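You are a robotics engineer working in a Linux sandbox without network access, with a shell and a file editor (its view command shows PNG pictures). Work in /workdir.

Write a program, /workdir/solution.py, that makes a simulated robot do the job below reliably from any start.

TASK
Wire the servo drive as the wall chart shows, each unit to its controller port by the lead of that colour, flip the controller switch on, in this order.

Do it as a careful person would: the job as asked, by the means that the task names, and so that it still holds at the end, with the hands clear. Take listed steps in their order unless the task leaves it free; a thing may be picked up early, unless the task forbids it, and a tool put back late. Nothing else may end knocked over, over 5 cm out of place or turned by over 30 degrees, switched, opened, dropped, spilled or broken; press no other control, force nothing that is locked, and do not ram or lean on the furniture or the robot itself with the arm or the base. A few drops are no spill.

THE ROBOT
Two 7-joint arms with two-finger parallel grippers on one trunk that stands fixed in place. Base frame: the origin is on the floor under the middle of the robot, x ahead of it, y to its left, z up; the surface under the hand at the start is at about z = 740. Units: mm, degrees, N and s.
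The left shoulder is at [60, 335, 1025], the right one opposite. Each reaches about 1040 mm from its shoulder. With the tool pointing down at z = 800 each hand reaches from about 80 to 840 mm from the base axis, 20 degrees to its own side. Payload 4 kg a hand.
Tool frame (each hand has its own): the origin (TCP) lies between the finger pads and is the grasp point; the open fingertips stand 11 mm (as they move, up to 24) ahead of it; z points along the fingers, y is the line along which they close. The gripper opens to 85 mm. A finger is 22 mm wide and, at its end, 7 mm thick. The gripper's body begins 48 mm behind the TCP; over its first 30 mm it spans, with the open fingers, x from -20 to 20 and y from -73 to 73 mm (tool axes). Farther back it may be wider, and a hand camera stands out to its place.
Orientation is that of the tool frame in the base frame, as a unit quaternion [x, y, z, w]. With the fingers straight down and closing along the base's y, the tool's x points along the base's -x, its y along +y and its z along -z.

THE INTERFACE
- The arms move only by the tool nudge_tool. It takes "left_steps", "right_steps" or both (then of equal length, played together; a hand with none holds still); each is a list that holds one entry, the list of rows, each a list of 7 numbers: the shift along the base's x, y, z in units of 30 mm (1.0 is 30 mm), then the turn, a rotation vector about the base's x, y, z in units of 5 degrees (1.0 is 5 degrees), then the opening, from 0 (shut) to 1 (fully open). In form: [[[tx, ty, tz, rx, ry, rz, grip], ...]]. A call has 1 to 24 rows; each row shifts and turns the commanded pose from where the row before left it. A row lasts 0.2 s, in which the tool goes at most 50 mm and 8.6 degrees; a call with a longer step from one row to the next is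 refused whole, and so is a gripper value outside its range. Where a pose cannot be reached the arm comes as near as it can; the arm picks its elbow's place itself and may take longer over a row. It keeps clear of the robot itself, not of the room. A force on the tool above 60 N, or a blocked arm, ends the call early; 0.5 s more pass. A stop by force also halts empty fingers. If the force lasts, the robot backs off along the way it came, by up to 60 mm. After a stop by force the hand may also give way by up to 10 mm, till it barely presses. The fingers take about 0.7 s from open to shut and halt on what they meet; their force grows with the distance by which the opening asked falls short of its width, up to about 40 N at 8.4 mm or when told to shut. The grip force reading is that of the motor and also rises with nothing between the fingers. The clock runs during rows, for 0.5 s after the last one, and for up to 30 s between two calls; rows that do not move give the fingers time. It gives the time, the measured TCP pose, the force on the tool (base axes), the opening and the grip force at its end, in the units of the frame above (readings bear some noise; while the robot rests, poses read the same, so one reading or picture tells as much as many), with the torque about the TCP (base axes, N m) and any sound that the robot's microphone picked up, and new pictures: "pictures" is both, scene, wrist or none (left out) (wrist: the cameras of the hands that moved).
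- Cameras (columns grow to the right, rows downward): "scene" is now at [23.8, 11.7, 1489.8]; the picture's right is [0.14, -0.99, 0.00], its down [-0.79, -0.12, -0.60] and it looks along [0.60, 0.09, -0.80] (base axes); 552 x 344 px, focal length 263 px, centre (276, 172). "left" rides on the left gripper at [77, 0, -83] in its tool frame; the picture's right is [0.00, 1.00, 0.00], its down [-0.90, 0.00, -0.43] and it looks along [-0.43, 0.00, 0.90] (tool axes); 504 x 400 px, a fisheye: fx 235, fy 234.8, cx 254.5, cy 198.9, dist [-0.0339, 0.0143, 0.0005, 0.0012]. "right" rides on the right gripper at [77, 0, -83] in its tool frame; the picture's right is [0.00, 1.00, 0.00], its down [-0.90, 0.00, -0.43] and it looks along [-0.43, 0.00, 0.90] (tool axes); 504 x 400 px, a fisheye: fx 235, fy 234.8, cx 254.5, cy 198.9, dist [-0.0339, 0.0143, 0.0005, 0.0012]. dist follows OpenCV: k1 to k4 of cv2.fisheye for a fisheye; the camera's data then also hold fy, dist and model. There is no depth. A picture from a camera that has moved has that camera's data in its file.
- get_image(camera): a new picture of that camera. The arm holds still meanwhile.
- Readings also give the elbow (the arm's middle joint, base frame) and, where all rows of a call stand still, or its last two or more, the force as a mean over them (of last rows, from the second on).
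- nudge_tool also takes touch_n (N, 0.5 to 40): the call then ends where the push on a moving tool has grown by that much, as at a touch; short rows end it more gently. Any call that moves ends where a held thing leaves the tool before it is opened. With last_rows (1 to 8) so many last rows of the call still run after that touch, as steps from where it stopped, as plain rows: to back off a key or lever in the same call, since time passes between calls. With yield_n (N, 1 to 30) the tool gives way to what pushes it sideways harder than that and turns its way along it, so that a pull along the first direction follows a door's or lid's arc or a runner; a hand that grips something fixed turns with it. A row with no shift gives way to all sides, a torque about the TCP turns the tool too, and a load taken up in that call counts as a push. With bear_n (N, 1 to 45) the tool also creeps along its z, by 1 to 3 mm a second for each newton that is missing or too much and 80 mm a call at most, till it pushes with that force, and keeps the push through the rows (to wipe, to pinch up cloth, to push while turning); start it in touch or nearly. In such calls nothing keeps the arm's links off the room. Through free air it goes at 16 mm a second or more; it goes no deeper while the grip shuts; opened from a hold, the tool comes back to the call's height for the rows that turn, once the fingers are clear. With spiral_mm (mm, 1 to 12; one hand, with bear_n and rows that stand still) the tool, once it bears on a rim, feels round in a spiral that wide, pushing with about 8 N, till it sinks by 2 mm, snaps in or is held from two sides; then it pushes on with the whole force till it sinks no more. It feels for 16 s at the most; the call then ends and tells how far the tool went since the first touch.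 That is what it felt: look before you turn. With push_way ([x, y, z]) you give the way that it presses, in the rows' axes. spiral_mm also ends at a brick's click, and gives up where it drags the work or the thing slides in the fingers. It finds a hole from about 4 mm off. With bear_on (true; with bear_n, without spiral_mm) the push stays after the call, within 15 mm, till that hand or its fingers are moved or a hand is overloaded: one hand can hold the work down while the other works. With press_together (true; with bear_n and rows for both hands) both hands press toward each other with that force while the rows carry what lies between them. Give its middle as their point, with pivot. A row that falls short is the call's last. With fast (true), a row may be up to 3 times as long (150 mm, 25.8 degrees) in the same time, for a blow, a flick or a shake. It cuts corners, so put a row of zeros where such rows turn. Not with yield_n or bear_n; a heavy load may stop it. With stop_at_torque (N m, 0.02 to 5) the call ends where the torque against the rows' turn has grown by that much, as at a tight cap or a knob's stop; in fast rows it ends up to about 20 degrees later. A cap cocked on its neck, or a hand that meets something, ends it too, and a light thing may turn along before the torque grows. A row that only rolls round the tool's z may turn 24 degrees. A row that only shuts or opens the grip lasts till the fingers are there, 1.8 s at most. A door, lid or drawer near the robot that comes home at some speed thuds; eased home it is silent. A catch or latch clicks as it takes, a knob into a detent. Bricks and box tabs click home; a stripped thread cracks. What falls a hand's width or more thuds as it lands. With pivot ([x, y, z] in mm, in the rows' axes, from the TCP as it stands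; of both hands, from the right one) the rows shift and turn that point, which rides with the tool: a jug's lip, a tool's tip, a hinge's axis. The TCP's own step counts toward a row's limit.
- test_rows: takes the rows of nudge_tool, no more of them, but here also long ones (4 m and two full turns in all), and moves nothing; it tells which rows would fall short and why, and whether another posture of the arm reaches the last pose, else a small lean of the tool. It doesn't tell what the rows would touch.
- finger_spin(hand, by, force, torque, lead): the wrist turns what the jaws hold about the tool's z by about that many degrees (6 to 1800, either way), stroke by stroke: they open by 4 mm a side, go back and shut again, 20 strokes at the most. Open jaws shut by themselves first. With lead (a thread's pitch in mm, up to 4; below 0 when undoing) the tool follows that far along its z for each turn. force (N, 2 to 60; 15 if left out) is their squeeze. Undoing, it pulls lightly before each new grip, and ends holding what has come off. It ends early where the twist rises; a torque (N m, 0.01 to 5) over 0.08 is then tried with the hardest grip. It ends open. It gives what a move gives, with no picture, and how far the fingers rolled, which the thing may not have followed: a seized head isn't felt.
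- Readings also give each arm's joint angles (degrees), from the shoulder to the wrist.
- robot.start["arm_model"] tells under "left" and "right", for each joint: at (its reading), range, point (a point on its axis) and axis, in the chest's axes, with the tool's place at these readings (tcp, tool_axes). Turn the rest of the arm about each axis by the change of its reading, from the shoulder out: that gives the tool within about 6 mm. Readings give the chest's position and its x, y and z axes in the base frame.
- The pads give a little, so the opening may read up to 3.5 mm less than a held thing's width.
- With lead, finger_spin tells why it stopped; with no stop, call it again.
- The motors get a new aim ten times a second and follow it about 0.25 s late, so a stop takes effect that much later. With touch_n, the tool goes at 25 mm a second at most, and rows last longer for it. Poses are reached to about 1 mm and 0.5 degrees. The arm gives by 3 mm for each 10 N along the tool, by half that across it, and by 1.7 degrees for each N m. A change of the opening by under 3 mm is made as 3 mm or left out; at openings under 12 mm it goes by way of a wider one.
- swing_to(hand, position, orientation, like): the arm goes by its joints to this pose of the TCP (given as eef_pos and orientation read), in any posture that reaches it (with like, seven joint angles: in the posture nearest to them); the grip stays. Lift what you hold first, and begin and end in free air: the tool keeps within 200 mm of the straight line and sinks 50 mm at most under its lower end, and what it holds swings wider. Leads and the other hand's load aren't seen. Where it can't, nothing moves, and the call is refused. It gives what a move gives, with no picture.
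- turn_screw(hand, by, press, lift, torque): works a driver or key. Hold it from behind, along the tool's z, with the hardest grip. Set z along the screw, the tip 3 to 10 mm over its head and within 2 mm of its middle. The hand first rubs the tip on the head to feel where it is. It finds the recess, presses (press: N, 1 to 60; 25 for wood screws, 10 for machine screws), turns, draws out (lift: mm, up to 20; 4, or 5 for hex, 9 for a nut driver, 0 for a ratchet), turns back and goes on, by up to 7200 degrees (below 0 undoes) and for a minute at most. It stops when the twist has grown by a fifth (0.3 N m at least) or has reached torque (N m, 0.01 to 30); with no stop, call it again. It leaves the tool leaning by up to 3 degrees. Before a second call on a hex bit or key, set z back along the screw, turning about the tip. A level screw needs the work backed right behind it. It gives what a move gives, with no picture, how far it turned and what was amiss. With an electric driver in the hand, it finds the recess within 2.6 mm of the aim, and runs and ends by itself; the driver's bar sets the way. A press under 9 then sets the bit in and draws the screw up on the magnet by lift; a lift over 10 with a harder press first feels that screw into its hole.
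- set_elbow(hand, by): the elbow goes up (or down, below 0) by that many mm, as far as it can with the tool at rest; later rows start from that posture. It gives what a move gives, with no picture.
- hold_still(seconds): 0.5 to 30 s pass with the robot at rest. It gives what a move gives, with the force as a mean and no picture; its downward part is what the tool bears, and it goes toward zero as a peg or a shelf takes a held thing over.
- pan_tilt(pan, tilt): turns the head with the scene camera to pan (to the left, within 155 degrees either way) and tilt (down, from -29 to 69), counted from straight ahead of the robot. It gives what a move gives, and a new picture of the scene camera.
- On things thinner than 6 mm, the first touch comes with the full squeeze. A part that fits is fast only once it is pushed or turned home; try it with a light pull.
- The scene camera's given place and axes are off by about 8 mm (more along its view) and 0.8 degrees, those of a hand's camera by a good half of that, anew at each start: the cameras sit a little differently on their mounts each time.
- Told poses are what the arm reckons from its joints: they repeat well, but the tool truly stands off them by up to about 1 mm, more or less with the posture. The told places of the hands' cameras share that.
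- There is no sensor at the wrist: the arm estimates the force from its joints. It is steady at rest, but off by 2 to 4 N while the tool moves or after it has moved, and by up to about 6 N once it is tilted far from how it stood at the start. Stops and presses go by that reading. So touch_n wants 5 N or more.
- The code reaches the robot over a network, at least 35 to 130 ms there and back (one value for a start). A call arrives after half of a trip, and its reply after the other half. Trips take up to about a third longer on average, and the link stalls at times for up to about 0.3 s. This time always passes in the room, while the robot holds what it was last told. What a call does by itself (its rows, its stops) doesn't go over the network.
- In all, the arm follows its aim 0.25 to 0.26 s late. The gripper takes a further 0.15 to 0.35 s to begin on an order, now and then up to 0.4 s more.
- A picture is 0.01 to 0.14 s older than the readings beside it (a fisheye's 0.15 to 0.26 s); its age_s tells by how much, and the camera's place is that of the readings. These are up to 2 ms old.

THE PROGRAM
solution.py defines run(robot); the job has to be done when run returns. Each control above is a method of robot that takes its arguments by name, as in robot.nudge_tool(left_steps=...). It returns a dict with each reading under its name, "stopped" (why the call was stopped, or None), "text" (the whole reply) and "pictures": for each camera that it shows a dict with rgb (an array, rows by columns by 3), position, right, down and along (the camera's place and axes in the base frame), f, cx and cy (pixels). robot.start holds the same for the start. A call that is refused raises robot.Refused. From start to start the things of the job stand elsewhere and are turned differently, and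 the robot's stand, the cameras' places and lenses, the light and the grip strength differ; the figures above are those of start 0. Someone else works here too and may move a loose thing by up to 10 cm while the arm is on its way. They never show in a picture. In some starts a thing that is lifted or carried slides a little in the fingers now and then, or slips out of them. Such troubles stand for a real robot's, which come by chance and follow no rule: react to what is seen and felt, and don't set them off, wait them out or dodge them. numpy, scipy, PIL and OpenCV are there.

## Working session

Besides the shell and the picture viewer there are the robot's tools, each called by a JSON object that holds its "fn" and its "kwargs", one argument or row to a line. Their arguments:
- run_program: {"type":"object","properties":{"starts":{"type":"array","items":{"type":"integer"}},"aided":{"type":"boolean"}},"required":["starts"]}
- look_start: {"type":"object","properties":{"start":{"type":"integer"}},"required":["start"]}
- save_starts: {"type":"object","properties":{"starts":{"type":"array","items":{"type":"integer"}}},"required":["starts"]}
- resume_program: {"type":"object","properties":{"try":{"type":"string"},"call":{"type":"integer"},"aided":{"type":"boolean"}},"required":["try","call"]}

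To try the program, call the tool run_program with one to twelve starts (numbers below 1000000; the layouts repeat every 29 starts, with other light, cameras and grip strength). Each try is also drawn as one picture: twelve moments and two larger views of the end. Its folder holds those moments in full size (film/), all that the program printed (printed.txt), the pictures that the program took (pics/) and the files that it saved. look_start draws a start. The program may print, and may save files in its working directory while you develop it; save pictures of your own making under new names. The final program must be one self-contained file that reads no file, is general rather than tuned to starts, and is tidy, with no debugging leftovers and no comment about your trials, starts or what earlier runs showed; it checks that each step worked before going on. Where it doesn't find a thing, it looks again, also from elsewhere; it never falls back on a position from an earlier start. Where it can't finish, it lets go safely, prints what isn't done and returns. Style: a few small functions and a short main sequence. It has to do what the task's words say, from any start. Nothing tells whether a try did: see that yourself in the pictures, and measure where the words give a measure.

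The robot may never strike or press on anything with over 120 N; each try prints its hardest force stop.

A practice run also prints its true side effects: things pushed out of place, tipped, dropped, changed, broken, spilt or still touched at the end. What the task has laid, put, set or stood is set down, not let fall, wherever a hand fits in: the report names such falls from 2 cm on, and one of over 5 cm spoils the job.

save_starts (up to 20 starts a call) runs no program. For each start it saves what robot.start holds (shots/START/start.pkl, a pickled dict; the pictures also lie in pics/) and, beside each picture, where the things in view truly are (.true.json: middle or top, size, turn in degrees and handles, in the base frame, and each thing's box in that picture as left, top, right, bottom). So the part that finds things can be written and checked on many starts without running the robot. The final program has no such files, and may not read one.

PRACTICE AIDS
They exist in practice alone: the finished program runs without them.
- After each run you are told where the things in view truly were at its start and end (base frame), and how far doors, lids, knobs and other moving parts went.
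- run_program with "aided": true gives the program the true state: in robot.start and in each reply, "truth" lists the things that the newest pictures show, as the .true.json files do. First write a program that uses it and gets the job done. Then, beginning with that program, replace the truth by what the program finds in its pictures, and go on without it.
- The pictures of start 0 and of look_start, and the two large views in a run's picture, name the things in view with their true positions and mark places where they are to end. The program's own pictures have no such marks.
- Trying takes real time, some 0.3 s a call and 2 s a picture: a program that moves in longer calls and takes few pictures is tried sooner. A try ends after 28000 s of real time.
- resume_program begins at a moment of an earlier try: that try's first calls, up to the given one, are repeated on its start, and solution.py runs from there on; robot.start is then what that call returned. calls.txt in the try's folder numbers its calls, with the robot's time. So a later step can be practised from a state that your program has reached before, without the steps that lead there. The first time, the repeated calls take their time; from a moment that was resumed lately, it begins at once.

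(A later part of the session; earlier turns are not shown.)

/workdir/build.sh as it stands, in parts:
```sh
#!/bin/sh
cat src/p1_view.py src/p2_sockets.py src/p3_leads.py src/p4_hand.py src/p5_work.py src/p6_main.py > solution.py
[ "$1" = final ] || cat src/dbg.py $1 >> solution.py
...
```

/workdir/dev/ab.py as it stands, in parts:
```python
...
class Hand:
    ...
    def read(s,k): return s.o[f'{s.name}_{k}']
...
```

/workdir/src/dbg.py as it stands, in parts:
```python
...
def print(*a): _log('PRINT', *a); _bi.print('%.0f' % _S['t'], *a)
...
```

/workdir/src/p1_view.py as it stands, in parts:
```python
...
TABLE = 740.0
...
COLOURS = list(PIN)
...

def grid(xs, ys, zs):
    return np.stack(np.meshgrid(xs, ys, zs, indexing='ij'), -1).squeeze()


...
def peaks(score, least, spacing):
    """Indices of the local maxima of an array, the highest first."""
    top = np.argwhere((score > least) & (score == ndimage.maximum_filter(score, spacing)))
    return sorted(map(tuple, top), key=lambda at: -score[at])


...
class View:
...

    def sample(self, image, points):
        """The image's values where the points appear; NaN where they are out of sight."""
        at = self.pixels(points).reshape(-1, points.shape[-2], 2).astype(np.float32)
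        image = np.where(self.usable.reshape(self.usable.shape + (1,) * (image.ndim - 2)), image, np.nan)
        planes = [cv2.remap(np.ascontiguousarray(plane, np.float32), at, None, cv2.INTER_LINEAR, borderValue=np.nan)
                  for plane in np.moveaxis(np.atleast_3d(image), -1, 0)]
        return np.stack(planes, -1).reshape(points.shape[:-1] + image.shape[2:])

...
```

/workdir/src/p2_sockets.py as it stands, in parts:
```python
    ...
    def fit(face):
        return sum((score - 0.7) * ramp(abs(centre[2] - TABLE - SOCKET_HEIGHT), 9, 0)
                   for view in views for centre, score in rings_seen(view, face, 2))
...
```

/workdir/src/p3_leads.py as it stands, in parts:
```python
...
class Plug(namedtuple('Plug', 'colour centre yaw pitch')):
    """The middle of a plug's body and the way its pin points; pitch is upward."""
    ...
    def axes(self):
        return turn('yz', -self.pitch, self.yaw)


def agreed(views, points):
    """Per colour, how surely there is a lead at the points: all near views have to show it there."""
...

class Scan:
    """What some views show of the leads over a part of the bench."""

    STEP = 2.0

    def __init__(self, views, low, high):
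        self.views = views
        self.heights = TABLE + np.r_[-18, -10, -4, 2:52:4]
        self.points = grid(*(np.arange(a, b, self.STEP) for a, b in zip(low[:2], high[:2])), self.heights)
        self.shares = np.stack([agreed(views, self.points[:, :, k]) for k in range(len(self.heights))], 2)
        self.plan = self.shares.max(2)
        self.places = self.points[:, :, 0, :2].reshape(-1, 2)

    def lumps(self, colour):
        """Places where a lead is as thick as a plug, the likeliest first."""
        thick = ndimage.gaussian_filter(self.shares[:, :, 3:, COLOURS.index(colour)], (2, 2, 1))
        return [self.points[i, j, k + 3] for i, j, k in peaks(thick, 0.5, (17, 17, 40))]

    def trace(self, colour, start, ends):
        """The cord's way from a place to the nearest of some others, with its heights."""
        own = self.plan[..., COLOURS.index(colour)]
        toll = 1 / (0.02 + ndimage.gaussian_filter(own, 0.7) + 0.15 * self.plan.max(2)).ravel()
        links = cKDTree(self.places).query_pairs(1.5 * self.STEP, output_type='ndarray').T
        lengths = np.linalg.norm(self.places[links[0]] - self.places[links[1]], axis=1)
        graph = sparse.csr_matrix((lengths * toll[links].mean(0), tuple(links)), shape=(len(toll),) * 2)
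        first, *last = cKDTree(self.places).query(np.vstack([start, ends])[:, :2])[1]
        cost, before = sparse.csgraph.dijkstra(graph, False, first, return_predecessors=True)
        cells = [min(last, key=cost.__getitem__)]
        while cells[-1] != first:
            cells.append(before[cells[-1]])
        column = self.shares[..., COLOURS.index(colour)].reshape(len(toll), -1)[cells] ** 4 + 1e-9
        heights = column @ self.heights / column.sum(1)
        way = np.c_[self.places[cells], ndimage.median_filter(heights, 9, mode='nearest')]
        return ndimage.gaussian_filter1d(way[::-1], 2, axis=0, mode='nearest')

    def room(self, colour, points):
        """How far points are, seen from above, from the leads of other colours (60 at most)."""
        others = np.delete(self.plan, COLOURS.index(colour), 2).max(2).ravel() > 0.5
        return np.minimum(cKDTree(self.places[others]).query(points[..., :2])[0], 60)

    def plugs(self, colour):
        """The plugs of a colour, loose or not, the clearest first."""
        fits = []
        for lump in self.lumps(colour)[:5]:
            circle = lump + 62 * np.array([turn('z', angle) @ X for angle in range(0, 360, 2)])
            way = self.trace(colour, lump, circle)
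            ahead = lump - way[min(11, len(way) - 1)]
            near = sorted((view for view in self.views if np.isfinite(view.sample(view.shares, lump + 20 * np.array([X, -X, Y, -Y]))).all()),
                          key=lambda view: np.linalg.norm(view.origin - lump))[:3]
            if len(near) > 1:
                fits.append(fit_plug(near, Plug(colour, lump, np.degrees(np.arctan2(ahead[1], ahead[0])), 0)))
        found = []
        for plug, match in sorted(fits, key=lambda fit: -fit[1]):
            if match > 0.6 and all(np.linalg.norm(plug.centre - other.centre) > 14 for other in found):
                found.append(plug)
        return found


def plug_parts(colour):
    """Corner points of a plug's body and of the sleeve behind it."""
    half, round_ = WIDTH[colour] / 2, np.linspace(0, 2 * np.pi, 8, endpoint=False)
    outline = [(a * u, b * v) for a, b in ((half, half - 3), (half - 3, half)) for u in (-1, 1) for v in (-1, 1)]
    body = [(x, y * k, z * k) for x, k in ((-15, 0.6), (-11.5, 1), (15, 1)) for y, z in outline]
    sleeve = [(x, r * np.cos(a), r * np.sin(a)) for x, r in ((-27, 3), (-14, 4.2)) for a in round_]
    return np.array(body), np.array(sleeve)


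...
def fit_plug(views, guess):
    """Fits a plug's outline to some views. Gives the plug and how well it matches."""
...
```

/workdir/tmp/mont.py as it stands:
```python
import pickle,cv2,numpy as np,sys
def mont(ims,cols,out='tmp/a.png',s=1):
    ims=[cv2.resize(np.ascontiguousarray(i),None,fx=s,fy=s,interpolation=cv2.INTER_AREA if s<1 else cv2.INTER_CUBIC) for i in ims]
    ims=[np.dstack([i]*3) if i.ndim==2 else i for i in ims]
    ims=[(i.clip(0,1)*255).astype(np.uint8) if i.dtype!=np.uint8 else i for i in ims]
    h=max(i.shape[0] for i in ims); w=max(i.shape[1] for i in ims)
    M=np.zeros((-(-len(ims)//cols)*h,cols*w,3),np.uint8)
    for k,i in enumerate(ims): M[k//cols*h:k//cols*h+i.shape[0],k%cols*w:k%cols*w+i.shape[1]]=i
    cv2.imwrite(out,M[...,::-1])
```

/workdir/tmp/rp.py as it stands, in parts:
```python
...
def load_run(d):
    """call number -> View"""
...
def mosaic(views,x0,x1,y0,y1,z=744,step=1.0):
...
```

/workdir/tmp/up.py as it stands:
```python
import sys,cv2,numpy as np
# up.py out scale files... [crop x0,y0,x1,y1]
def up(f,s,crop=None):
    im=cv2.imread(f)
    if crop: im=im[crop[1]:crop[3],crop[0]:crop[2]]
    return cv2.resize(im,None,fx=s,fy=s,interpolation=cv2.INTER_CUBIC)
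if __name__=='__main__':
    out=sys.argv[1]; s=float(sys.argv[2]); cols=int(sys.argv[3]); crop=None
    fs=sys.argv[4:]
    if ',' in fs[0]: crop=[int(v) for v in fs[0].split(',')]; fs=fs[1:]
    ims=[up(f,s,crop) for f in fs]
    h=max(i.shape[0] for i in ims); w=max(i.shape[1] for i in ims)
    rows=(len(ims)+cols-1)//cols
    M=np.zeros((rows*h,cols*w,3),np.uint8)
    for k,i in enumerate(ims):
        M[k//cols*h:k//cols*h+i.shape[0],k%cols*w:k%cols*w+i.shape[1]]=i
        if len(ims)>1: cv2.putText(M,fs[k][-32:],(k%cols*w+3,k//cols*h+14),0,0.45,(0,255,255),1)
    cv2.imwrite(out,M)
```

```bash
cd /workdir && python3 - <<E
import glob,json
for f in sorted(glob.glob('runs/00*/pics/*.json')+glob.glob('runs/01[01]*/pics/*.json')):
    if 'scene' in f or 'true' in f: continue
    p=json.load(open(f))
    if p['position'][2]<885: print(f[5:],p['position'],round(p['along'][2],2))
E
ls runs/010_start42 runs/010_start42/pics | head -30
```

```text
003_start0/pics/008_right.json [542.6, -132.3, 863.1] -0.9
003_start0/pics/010_right.json [492.1, 18.7, 863.8] -0.9
003_start0/pics/013_right.json [522.5, -81.6, 861.5] -0.9
003_start0/pics/015_right.json [521.5, 20.9, 854.0] -0.57
003_start0/pics/017_right.json [521.0, -56.2, 853.5] -0.57
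003_start0/pics/020_right.json [520.7, -158.9, 853.4] -0.57
003_start0/pics/022_right.json [520.5, -257.5, 853.6] -0.57
003_start0/pics/033_left.json [521.3, 280.1, 852.8] -0.57
003_start0/pics/035_left.json [520.8, 160.6, 853.0] -0.57
003_start0/pics/038_left.json [520.7, 60.3, 852.2] -0.57
004_start0/pics/011_right.json [499.0, -48.1, 863.4] -0.76
004_start0/pics/013_right.json [497.4, -49.1, 828.1] -0.76
004_start0/pics/016_right.json [497.5, -49.1, 827.4] -0.76
004_start0/pics/018_right.json [497.7, -47.7, 868.4] -0.76
004_start0/pics/021_right.json [544.3, -57.8, 865.3] -0.76
004_start0/pics/069_right.json [565.8, -57.9, 868.0] -0.77
006_start0/pics/011_left.json [476.7, -91.5, 877.3] -0.76
006_start12/pics/010_left.json [487.3, -19.3, 878.2] -0.76
006_start16/pics/010_right.json [476.4, -236.0, 878.9] -0.76
006_start23/pics/011_left.json [458.9, 26.7, 877.4] -0.76
006_start25/pics/010_right.json [410.3, -185.6, 878.6] -0.76
006_start7/pics/011_left.json [502.6, -71.1, 877.0] -0.76
007_start0/pics/011_left.json [476.6, -91.0, 877.0] -0.76
007_start0/pics/015_left.json [475.7, -91.1, 827.8] -0.76
007_start0/pics/018_left.json [526.6, 222.8, 865.4] -0.76
007_start0/pics/029_right.json [548.9, -33.8, 878.0] -0.76
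007_start0/pics/032_right.json [549.8, -33.1, 829.5] -0.76
007_start0/pics/035_right.json [526.2, 101.7, 865.6] -0.76
007_start0/pics/044_right.json [491.0, -201.3, 878.3] -0.76
007_start0/pics/048_right.json [491.3, -200.9, 828.1] -0.76
007_start0/pics/050_right.json [547.3, -265.5, 866.0] -0.76
007_start0/pics/059_right.json [519.0, -150.0, 877.5] -0.76
007_start0/pics/062_right.json [519.3, -150.4, 828.0] -0.76
007_start0/pics/065_right.json [547.3, -18.3, 866.1] -0.76
007_start0/pics/074_right.json [498.3, -46.6, 877.8] -0.76
007_start0/pics/077_right.json [498.1, -46.1, 827.8] -0.76
007_start0/pics/080_right.json [546.1, -323.1, 865.7] -0.76
007_start0/pics/092_right.json [592.0, -249.0, 855.6] -0.75
007_start0/pics/095_right.json [542.1, -60.6, 851.1] -0.77
007_start0/pics/104_right.json [557.9, -94.4, 878.6] -0.76
007_start0/pics/107_right.json [558.0, -94.7, 828.2] -0.76
007_start0/pics/110_right.json [543.5, -161.7, 866.7] -0.76
007_start0/pics/120_left.json [475.3, -68.0, 875.3] -0.76
007_start0/pics/123_left.json [475.2, -67.8, 826.1] -0.76
007_start0/pics/126_left.json [544.7, 20.2, 864.1] -0.76
007_start0/pics/134_left.json [484.1, 353.2, 876.7] -0.76
007_start0/pics/137_left.json [484.2, 353.2, 826.4] -0.76
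007_start0/pics/139_left.json [527.3, 357.5, 864.5] -0.76
007_start0/pics/148_left.json [440.3, 251.9, 876.9] -0.76
007_start0/pics/151_left.json [441.4, 252.8, 827.3] -0.76
007_start0/pics/153_left.json [529.5, 85.5, 867.2] -0.76
007_start12/pics/010_left.json [487.3, -19.3, 878.2] -0.76
007_start12/pics/014_left.json [486.9, -19.2, 827.8] -0.76
007_start12/pics/016_left.json [527.4, 272.1, 866.2] -0.76
007_start12/pics/025_left.json [530.1, 56.2, 876.9] -0.76
007_start12/pics/029_left.json [530.4, 56.5, 827.1] -0.76
007_start12/pics/031_left.json [528.0, 150.1, 864.3] -0.76
007_start12/pics/041_right.json [404.5, -306.2, 878.0] -0.76
007_start12/pics/045_right.json [405.1, -306.3, 828.4] -0.76
007_start12/pics/047_right.json [547.6, -217.5, 865.6] -0.76
007_start12/pics/056_right.json [407.2, -225.1, 877.4] -0.76
007_start12/pics/059_right.json [407.8, -225.4, 828.0] -0.76
007_start12/pics/062_right.json [547.2, 31.3, 865.5] -0.76
007_start12/pics/071_right.json [532.9, 102.0, 877.6] -0.76
007_start12/pics/074_right.json [533.2, 101.8, 827.2] -0.76
007_start12/pics/077_right.json [547.6, -298.7, 865.4] -0.76
007_start12/pics/087_left.json [576.9, -4.4, 876.8] -0.76
007_start12/pics/091_left.json [576.9, -4.6, 827.5] -0.76
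007_start12/pics/093_left.json [547.5, -8.4, 865.0] -0.76
007_start12/pics/103_right.json [513.7, 17.2, 880.2] -0.76
007_start12/pics/107_right.json [513.6, 17.7, 830.9] -0.76
007_start12/pics/109_right.json [545.1, -111.5, 866.5] -0.76
007_start12/pics/119_left.json [555.6, 143.3, 877.7] -0.76
007_start12/pics/122_left.json [555.2, 144.2, 827.8] -0.76
007_start12/pics/125_left.json [544.2, 70.8, 866.0] -0.76
007_start12/pics/133_left.json [497.3, 513.3, 878.8] -0.77
007_start12/pics/136_left.json [497.0, 513.6, 828.5] -0.77
007_start12/pics/138_left.json [527.7, 408.6, 866.1] -0.76
007_start12/pics/147_left.json [470.6, 387.2, 877.6] -0.76
007_start12/pics/150_left.json [470.6, 387.2, 826.8] -0.76
007_start12/pics/152_left.json [527.0, 110.7, 865.2] -0.76
007_start16/pics/010_right.json [476.4, -236.0, 878.9] -0.76
007_start16/pics/014_right.json [476.4, -236.6, 828.4] -0.76
007_start16/pics/016_right.json [527.2, 119.5, 866.9] -0.76
007_start16/pics/025_right.json [529.2, -167.1, 878.6] -0.76
007_start16/pics/029_right.json [528.9, -167.4, 828.4] -0.76
007_start16/pics/031_right.json [526.3, -2.3, 866.4] -0.76
007_start16/pics/040_right.json [430.3, -274.8, 877.8] -0.76
007_start16/pics/044_right.json [430.3, -274.9, 828.2] -0.76
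007_start16/pics/046_right.json [545.8, -369.8, 865.4] -0.76
007_start16/pics/055_right.json [488.4, -118.8, 878.2] -0.76
007_start16/pics/059_right.json [488.2, -118.7, 829.3] -0.76
007_start16/pics/061_right.json [546.6, -121.3, 866.5] -0.76
007_start16/pics/070_right.json [517.9, -49.9, 878.0] -0.76
007_start16/pics/073_right.json [518.6, -48.9, 839.6] -0.76
007_start16/pics/075_right.json [516.1, -52.6, 883.4] -0.77
007_start16/pics/084_right.json [517.2, -55.7, 878.1] -0.76
007_start16/pics/087_right.json [517.7, -55.3, 834.8] -0.76
007_start16/pics/089_right.json [546.1, -161.1, 859.4] -0.77
007_start16/pics/098_right.json [493.0, -4.8, 877.8] -0.76
007_start16/pics/101_right.json [493.2, -5.0, 827.6] -0.76
007_start16/pics/104_right.json [542.3, -264.7, 867.0] -0.76
007_start16/pics/113_left.json [566.9, 29.7, 877.0] -0.76
007_start16/pics/116_left.json [566.8, 28.9, 827.1] -0.76
007_start16/pics/119_left.json [543.8, -80.4, 865.0] -0.76
007_start16/pics/127_left.json [508.8, 353.0, 876.9] -0.76
007_start16/pics/130_left.json [509.2, 352.3, 827.0] -0.76
007_start16/pics/132_left.json [528.3, 256.0, 864.7] -0.76
007_start16/pics/141_left.json [447.0, 249.8, 877.0] -0.76
007_start16/pics/144_left.json [447.1, 249.4, 826.8] -0.76
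007_start16/pics/146_left.json [527.5, -40.0, 864.6] -0.76
007_start25/pics/010_right.json [410.1, -185.6, 878.6] -0.76
007_start25/pics/014_right.json [410.1, -186.0, 828.4] -0.76
007_start25/pics/016_right.json [428.9, 121.4, 865.8] -0.76
007_start25/pics/025_right.json [473.0, -158.2, 880.3] -0.76
007_start25/pics/029_right.json [473.7, -158.1, 829.8] -0.76
007_start25/pics/031_right.json [428.5, -0.8, 865.6] -0.76
007_start25/pics/040_right.json [277.9, -365.9, 878.2] -0.76
007_start25/pics/044_right.json [277.9, -366.3, 828.7] -0.76
007_start25/pics/047_right.json [449.6, -367.5, 866.0] -0.76
007_start25/pics/056_right.json [340.4, -334.9, 877.8] -0.76
007_start25/pics/059_right.json [340.2, -334.9, 827.8] -0.76
007_start25/pics/062_right.json [448.6, -120.8, 865.7] -0.76
007_start25/pics/071_right.json [417.0, -247.8, 878.5] -0.76
007_start25/pics/074_right.json [417.2, -247.7, 828.4] -0.76
007_start25/pics/077_right.json [449.6, -450.6, 865.9] -0.76
007_start25/pics/086_right.json [428.3, -195.3, 878.2] -0.76
007_start25/pics/089_right.json [428.4, -196.1, 827.3] -0.76
007_start25/pics/092_right.json [449.6, -160.1, 867.0] -0.76
007_start25/pics/100_right.json [395.6, 34.3, 878.0] -0.76
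007_start25/pics/103_right.json [396.5, 33.3, 830.4] -0.76
007_start25/pics/106_right.json [446.2, -263.3, 866.0] -0.76
007_start25/pics/116_left.json [465.6, -9.8, 879.2] -0.76
007_start25/pics/119_left.json [466.4, -11.3, 840.2] -0.76
007_start25/pics/122_left.json [464.9, -6.6, 884.6] -0.76
007_start25/pics/131_left.json [351.0, 164.2, 877.0] -0.76
007_start25/pics/134_left.json [351.4, 164.1, 826.9] -0.76
007_start25/pics/136_left.json [428.2, 256.9, 864.6] -0.76
007_start25/pics/145_left.json [422.1, 72.2, 877.2] -0.76
007_start25/pics/148_left.json [421.7, 72.3, 826.8] -0.76
007_start25/pics/150_left.json [429.0, -39.7, 864.1] -0.76
runs/010_start42:
calls.txt
film
film.png
log.pkl
log.txt
pics
printed.txt
solution.py

runs/010_start42/pics:
000_left.json
000_left.png
000_right.json
000_right.png
000_scene.json
000_scene.png
009_left.json
009_left.png
011_left.json
011_left.png
014_left.json
014_left.png
018_left.json
018_left.png
021_left.json
021_left.png
025_left.json
025_left.png
028_left.json
```

```bash
cd /workdir && python3 tmp/up.py tmp/a.png 3 3 180,130,330,310 runs/007_start12/pics/{016_left,047_right,062_right,077_right,093_left,109_right,125_left,138_left,152_left}.png; cat runs/007_start*/printed.txt | cut -c1-170 | head -70
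```

```text
(no output)
```

View /workdir/tmp/a.png

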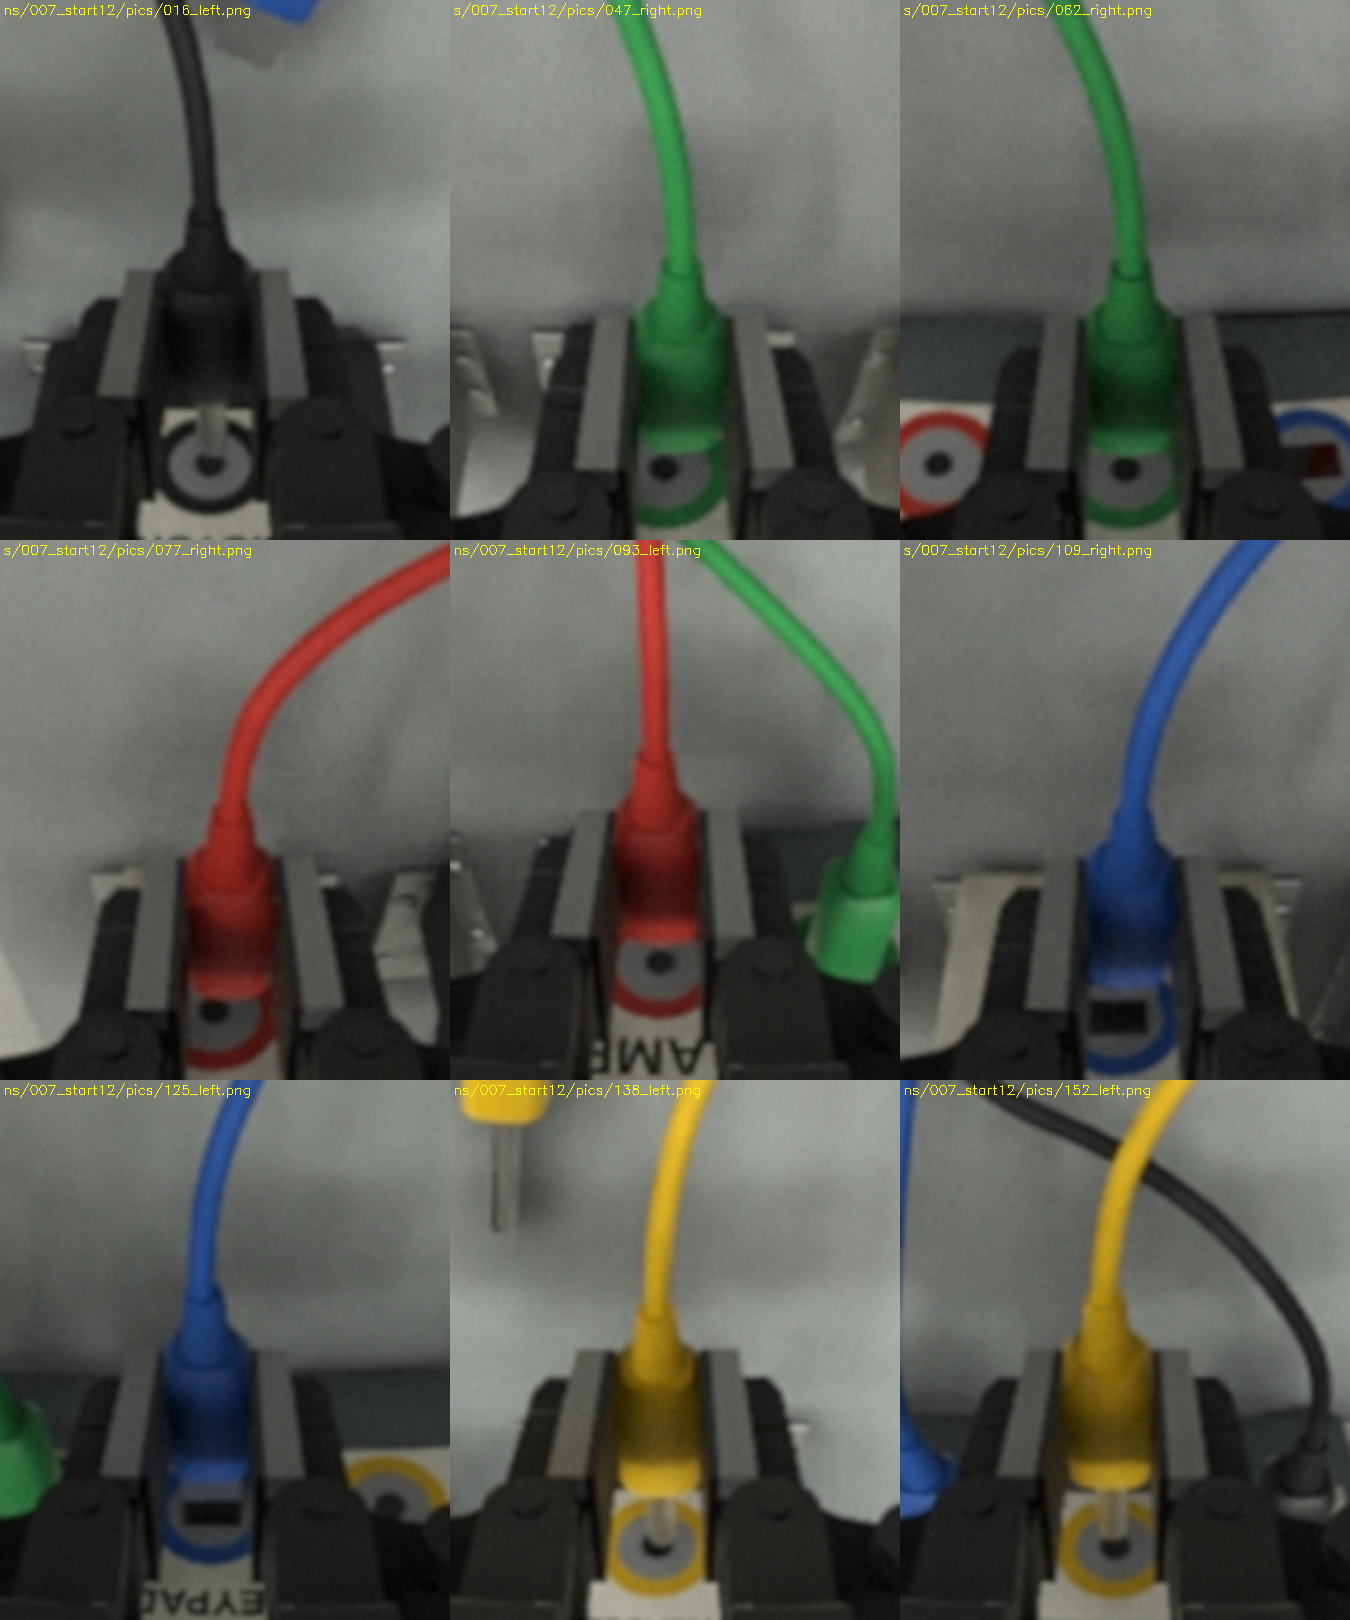

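```bash
cd /workdir && awk '$1>=1691 && $1<=1703' runs/012_start29/log.txt | cut -c1-110; grep -h -B1 'heard: snap' runs/007_start*/log.txt runs/012_start43/log.txt | cut -c1-150 | head -40
```

```text
1691 2092.2   . l [623.6, 351.7, 805.9] lean 15.1 F [-2.9, 2.4, 1.8] gap 15.8
1691 2092.2   > feel_for_hole (left [660.8 353.2 805.9] 30.0)
1691 2092.2   < feel_for_hole  <generator object feel_for_hole at 0x7f8e86eb1360>
1692 2093.4   . l [624.7, 353.4, 805.4] lean 15.1 F [-2.3, 1.8, 1.8] gap 15.8
1693 2094.4   . l [624.7, 353.4, 806.6] lean 15.1 F [-1.6, 0.1, 0.8] gap 15.8
1694 2097.7   . l [645.1, 354.0, 804.7] lean 14.9 F [-0.5, 3.0, -2.4] gap 15.8 stopped in row 13 (left hand): 
1694 2097.7   > push_home (left)
1695 2099.4    . l [645.3, 353.9, 804.9] lean 14.6 F [-8.5, 2.9, -0.2] gap 15.8
1696 2101.0    . l [648.4, 353.6, 805.0] lean 14.5 F [-8.5, 2.7, 0.6] gap 15.8
1697 2102.7    . l [649.7, 354.0, 805.2] lean 14.4 F [-14.4, 3.5, 2.9] gap 15.8
1698 2104.3    . l [650.6, 353.9, 805.4] lean 14.1 F [-19.9, 2.7, 3.8] gap 15.8
1699 2105.9    . l [651.8, 353.9, 805.4] lean 13.7 F [-26.8, 3.8, 4.7] gap 15.8
1700 2107.6    . l [659.4, 353.8, 805.3] lean 14.1 F [-19.1, 2.4, 2.9] gap 15.8
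1701 2109.3    . l [661.4, 354.0, 805.5] lean 13.9 F [-24.6, 3.2, 3.6] gap 15.8 heard: snap
1702 2110.9    . l [661.1, 354.1, 805.2] lean 14.5 F [2.3, 2.6, -4.8] gap 15.8
1702 2110.9   < push_home  True
1703 2113.0   . l [661.1, 354.0, 805.2] lean 14.5 F [-3.4, 1.9, -1.2] gap 25.9
    front in tool [-1.6 -0.1 22. ] (0.0, 90)
  left t=55.0 at [667.3, 220.5, 807.2] err [44.3 -1.5  1.2] F [-2.3, -0.7, 1.9] gap 16.1 ['the left tool went since the first touch: [24.9, -0.1, 0.8]
--
    front in tool [-2.1  0.3 22.3] (-1.0, 87)
  right t=81.5 at [666.2, 100.9, 807.3] err [43.2  0.9  1.3] F [-3.9, -1.2, 1.5] gap 16.1 ['the right tool went since the first touch: [35.4, -0.1, 0.
--
    front in tool [-1.1 -0.1 20.3] (0.0, 90)
  right t=123.9 at [666.6, -19.2, 807.4] err [23.6  0.8  1.4] F [-6.0, -0.5, 2.2] gap 14.7 ['the right tool went since the first touch: [11.9, 0.8, 1.
--
    front in tool [-1.7  0.2 19.6] (0.0, 90)
  left t=217.6 at [666.5, 19.6, 806.1] err [26.5 -0.4  0.1] F [-3.9, 2.1, 1.8] gap 14.7 ['the left tool went since the first touch: [14.7, -0.2, 0.9]'
--
    front in tool [-1.3 -0.7 20.2] (0.0, 90)
  left t=236.3 at [667.0, 355.4, 805.4] err [44.  -1.6 -0.6] F [-1.2, 1.5, -0.3] gap 16.1 ['the left tool went since the first touch: [24.9, -0.2, 0.3
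--
    front in tool [-1.5 -0.3 21.4] (0.0, 90)
  left t=44.0 at [666.8, 270.6, 806.8] err [43.8 -1.4  0.8] F [-5.1, 0.2, 0.4] gap 16.1 ['the left tool went since the first touch: [24.5, -0.1, 0.6]'
--
    front in tool [-1.8 -1.  20.9] (0.0, 90)
  left t=62.4 at [666.9, 149.9, 806.1] err [43.9 -0.1  0.1] F [-3.9, 1.6, -1.4] gap 16.1 ['the left tool went since the first touch: [23.8, -0.3, 0.8]
--
    front in tool [-1.1  0.9 21.3] (1.0, 90)
  right t=83.3 at [666.1, -220.1, 808.5] err [23.1 -2.1  2.5] F [-3.8, -2.8, 0.5] gap 14.7 ['the right tool went since the first touch: [14.1, -1.6, 2
--
    front in tool [-0.7  1.1 20.4] (0.0, 90)
  right t=100.0 at [666.6, 30.4, 807.4] err [23.6  0.4  1.4] F [-3.5, -2.9, 2.2] gap 14.7 ['the right tool went since the first touch: [11.4, 1.0, 1.4
--
    front in tool [-2.1  0.7 20.1] (0.0, 90)
  right t=120.3 at [664.5, -302.3, 808.1] err [21.5 -2.3  2.1] F [-3.2, -0.5, -0.2] gap 14.7 ['the right tool went since the first touch: [13.2, -2.7,
--
    front in tool [-1.  -0.6 21.8] (0.0, 90)
  left t=141.2 at [666.2, -10.3, 807.5] err [23.2 -0.3  1.5] F [-3.2, 0.5, 1.2] gap 14.7 ['the left tool went since the first touch: [11.3, -0.7, 1.5]
--
    front in tool [-1.1  1.2 21.6] (0.0, 85)
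  right t=166.5 at [668.4, -116.0, 807.9] err [28.4 -3.   1.9] F [-4.6, -2.2, 3.4] gap 15.2 ['the right tool went since the first touch: [19.9, -3.3, 
--
    front in tool [-1.   0.  21.1] (0.0, 90)
  left t=186.3 at [661.3, 69.9, 807.1] err [21.3 -0.1  1.1] F [3.5, -1.2, -4.2] gap 14.7 ['the left tool went since the first touch: [8.8, -0.3, 0.7]'
--
    front in tool [-4.4 -0.5 22.1] (0.0, 90)
```

```bash
cd /workdir && cp -r src src_v1 && python3 - <<'E'
s=open('src/p3_leads.py').read()
a=s.index("class Scan:"); b=s.index("def plug_parts")
new='''class Scan:
    """What some views show of the leads over a part of the bench."""

    STEP = 2.0

    def __init__(self, views, low, high):
        self.views, self.found = views, {}
        self.heights = TABLE + np.r_[-18, -10, -4, 2:52:4]
        self.points = grid(*(np.arange(a, b, self.STEP) for a, b in zip(low[:2], high[:2])), self.heights)
        self.shares = np.stack([agreed(views, self.points[:, :, k]) for k in range(len(self.heights))], 2)
        self.plan = self.shares.max(2)

    def lookup(self, image, points):
        """The values of a map of the scan under some points."""
        cells = (points[..., :2] - self.points[0, 0, 0, :2]) / self.STEP
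        return ndimage.map_coordinates(image, np.moveaxis(cells, -1, 0), order=1)

    def room(self, colour, points):
        """How far points are, seen from above, from the leads of other colours."""
        others = np.delete(self.plan, COLOURS.index(colour), 2).max(2) > 0.5
        return self.lookup(self.STEP * ndimage.distance_transform_edt(~others), points)

    def follow(self, plug):
        """The way of a plug's cord: the smooth line from its sleeve that keeps best to its colour."""
        own = self.shares[..., COLOURS.index(plug.colour)]
        merit = ndimage.gaussian_filter(np.maximum(own.max(2), 0.4 * self.plan.max(2)), 0.7)
        bends = np.arange(-27, 28, 9.0)
        ways, yaws, scores = (plug.centre - 24 * plug.axes[:, 0])[None, None], np.array([plug.yaw + 180]), np.zeros(1)
        for _ in range(64):
            yaws = (yaws[:, None] + bends).ravel()
            ends = np.repeat(ways[:, -1], len(bends), 0) + 6 * heading(yaws)
            scores = (scores[:, None] - (bends / 40) ** 2).ravel() + self.lookup(merit, ends)
            order = np.argsort(-scores)
            kept = order[np.sort(np.unique(np.round(np.c_[ends / 2.5, yaws / 9])[order], axis=0, return_index=True)[1])[:500]]
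            ways, yaws, scores = np.concatenate([ways[kept // len(bends)], ends[kept, None]], 1), yaws[kept], scores[kept]
        weights = np.array([self.lookup(level, ways[0]) for level in np.moveaxis(own, 2, 0)]) ** 4 + 1e-9
        return np.c_[ways[0, :, :2], ndimage.median_filter(self.heights @ weights / weights.sum(0), 5, mode='nearest')]

    def guesses(self, colour):
        """Rough plugs: places where a lead is thick and goes on to one side only."""
        own = self.shares[:, :, 3:, COLOURS.index(colour)]
        thick, yaws = ndimage.gaussian_filter(own, (2, 2, 1)), np.arange(0, 360, 10)
        for i, j, k in peaks(thick, 0.5, (9, 9, 40))[:6]:
            lump = self.points[i, j, k + 3]
            rays = self.lookup(own.max(2), lump + heading(yaws)[:, None] * np.arange(2, 42, 2)[:, None])
            score = rays.sum(1) + np.roll(rays[:, :7].sum(1) - 0.3 * rays[:, 11:].sum(1), len(yaws) // 2)
            yield Plug(colour, lump, yaws[score.argmax()] - 180, 0)

    def plugs(self, colour):
        """The plugs of a colour, loose or not, the clearest first."""
        if colour not in self.found:
            fits = [fit_plug(near, guess) for guess in self.guesses(colour) if len(near := self.near_views(guess.centre)) > 1]
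            plugs = self.found[colour] = []
            for plug, match in sorted(fits, key=lambda fit: -fit[1]):
                if match > 0.55 and all(np.linalg.norm(plug.centre - other.centre) > 14 for other in plugs):
                    plugs.append(plug)
        return self.found[colour]

    def near_views(self, point):
        around = point + 20 * heading(np.arange(0, 360, 90))
        showing = [view for view in self.views if view.shows(around)]
        return sorted(showing, key=lambda view: np.linalg.norm(view.origin - point))[:3]


'''
open('src/p3_leads.py','w').write(s[:a]+new+s[b:])
s=open('src/p1_view.py').read()
s=s.replace('''def grid(xs''','''def heading(yaws):
    """Level unit vectors at some angles from x."""
    angles = np.radians(yaws)
    return np.stack([np.cos(angles), np.sin(angles), 0 * angles], -1)


def grid(xs''')
s=s.replace('''    def sample(self''','''    def shows(self, points):
        return bool(np.isfinite(self.sample(self.rgb[..., 0], points)).all())

    def sample(self''')
open('src/p1_view.py','w').write(s)
E
cat >> tmp/rp.py <<'E'
RGB={'green':(0,255,0),'red':(255,0,90),'blue':(0,200,255),'black':(255,0,255),'yellow':(255,120,0)}
def draw(scan,ways=True,cols=COLOURS,step=1.0):
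    lo,hi=scan.points[0,0,0],scan.points[-1,-1,0]
    im=np.ascontiguousarray(mosaic(scan.views,lo[0],hi[0],lo[1],hi[1],746,step))
    P=lambda p:(int(round((hi[1]-p[1])/step)),int(round((hi[0]-p[0])/step)))
    for c in cols:
        for p in scan.plugs(c):
            u=p.axes[:,0]; cv2.arrowedLine(im,P(p.centre-15*u),P(p.centre+28*u),RGB[c],1,cv2.LINE_AA,tipLength=.25)
        if ways and scan.plugs(c):
            for q in scan.follow(scan.plugs(c)[0]): cv2.circle(im,P(q),1,RGB[c],-1)
    return im
def survey_of(calls,get,a,b,face):
    V=[get(c) for c in calls if a<c<=b]; ys=[v.origin[1] for v in V]
    return Scan(V,(face-440,min(ys)-30),(face-2,max(ys)+30))
E
python3 - <<'E'
exec(open('tmp/rp.py').read())
calls,get=load_run('runs/012_start29'); ims=[]
for a,b in ((307,342),(408,443),(659,693),(1172,1206),(1326,1360),(1626,1660)):
    t=time.time(); s=survey_of(calls,get,a,b,686); t1=time.time()-t
    ims.append(draw(s)[:,130:860]); print(a,round(t1,1),round(time.time()-t,1),{c:len(s.plugs(c)) for c in COLOURS})
mont(ims,2)
E
```

```text
307 2.8 4.8 {'green': 2, 'red': 2, 'blue': 2, 'black': 2, 'yellow': 2}
408 3.0 5.0 {'green': 2, 'red': 2, 'blue': 2, 'black': 2, 'yellow': 2}
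659 2.6 4.1 {'green': 0, 'red': 0, 'blue': 2, 'black': 2, 'yellow': 2}
1172 2.6 4.1 {'green': 0, 'red': 0, 'blue': 2, 'black': 2, 'yellow': 2}
1326 2.7 4.4 {'green': 0, 'red': 0, 'blue': 2, 'black': 1, 'yellow': 2}
1626 2.8 4.5 {'green': 0, 'red': 0, 'blue': 2, 'black': 1, 'yellow': 2}
```

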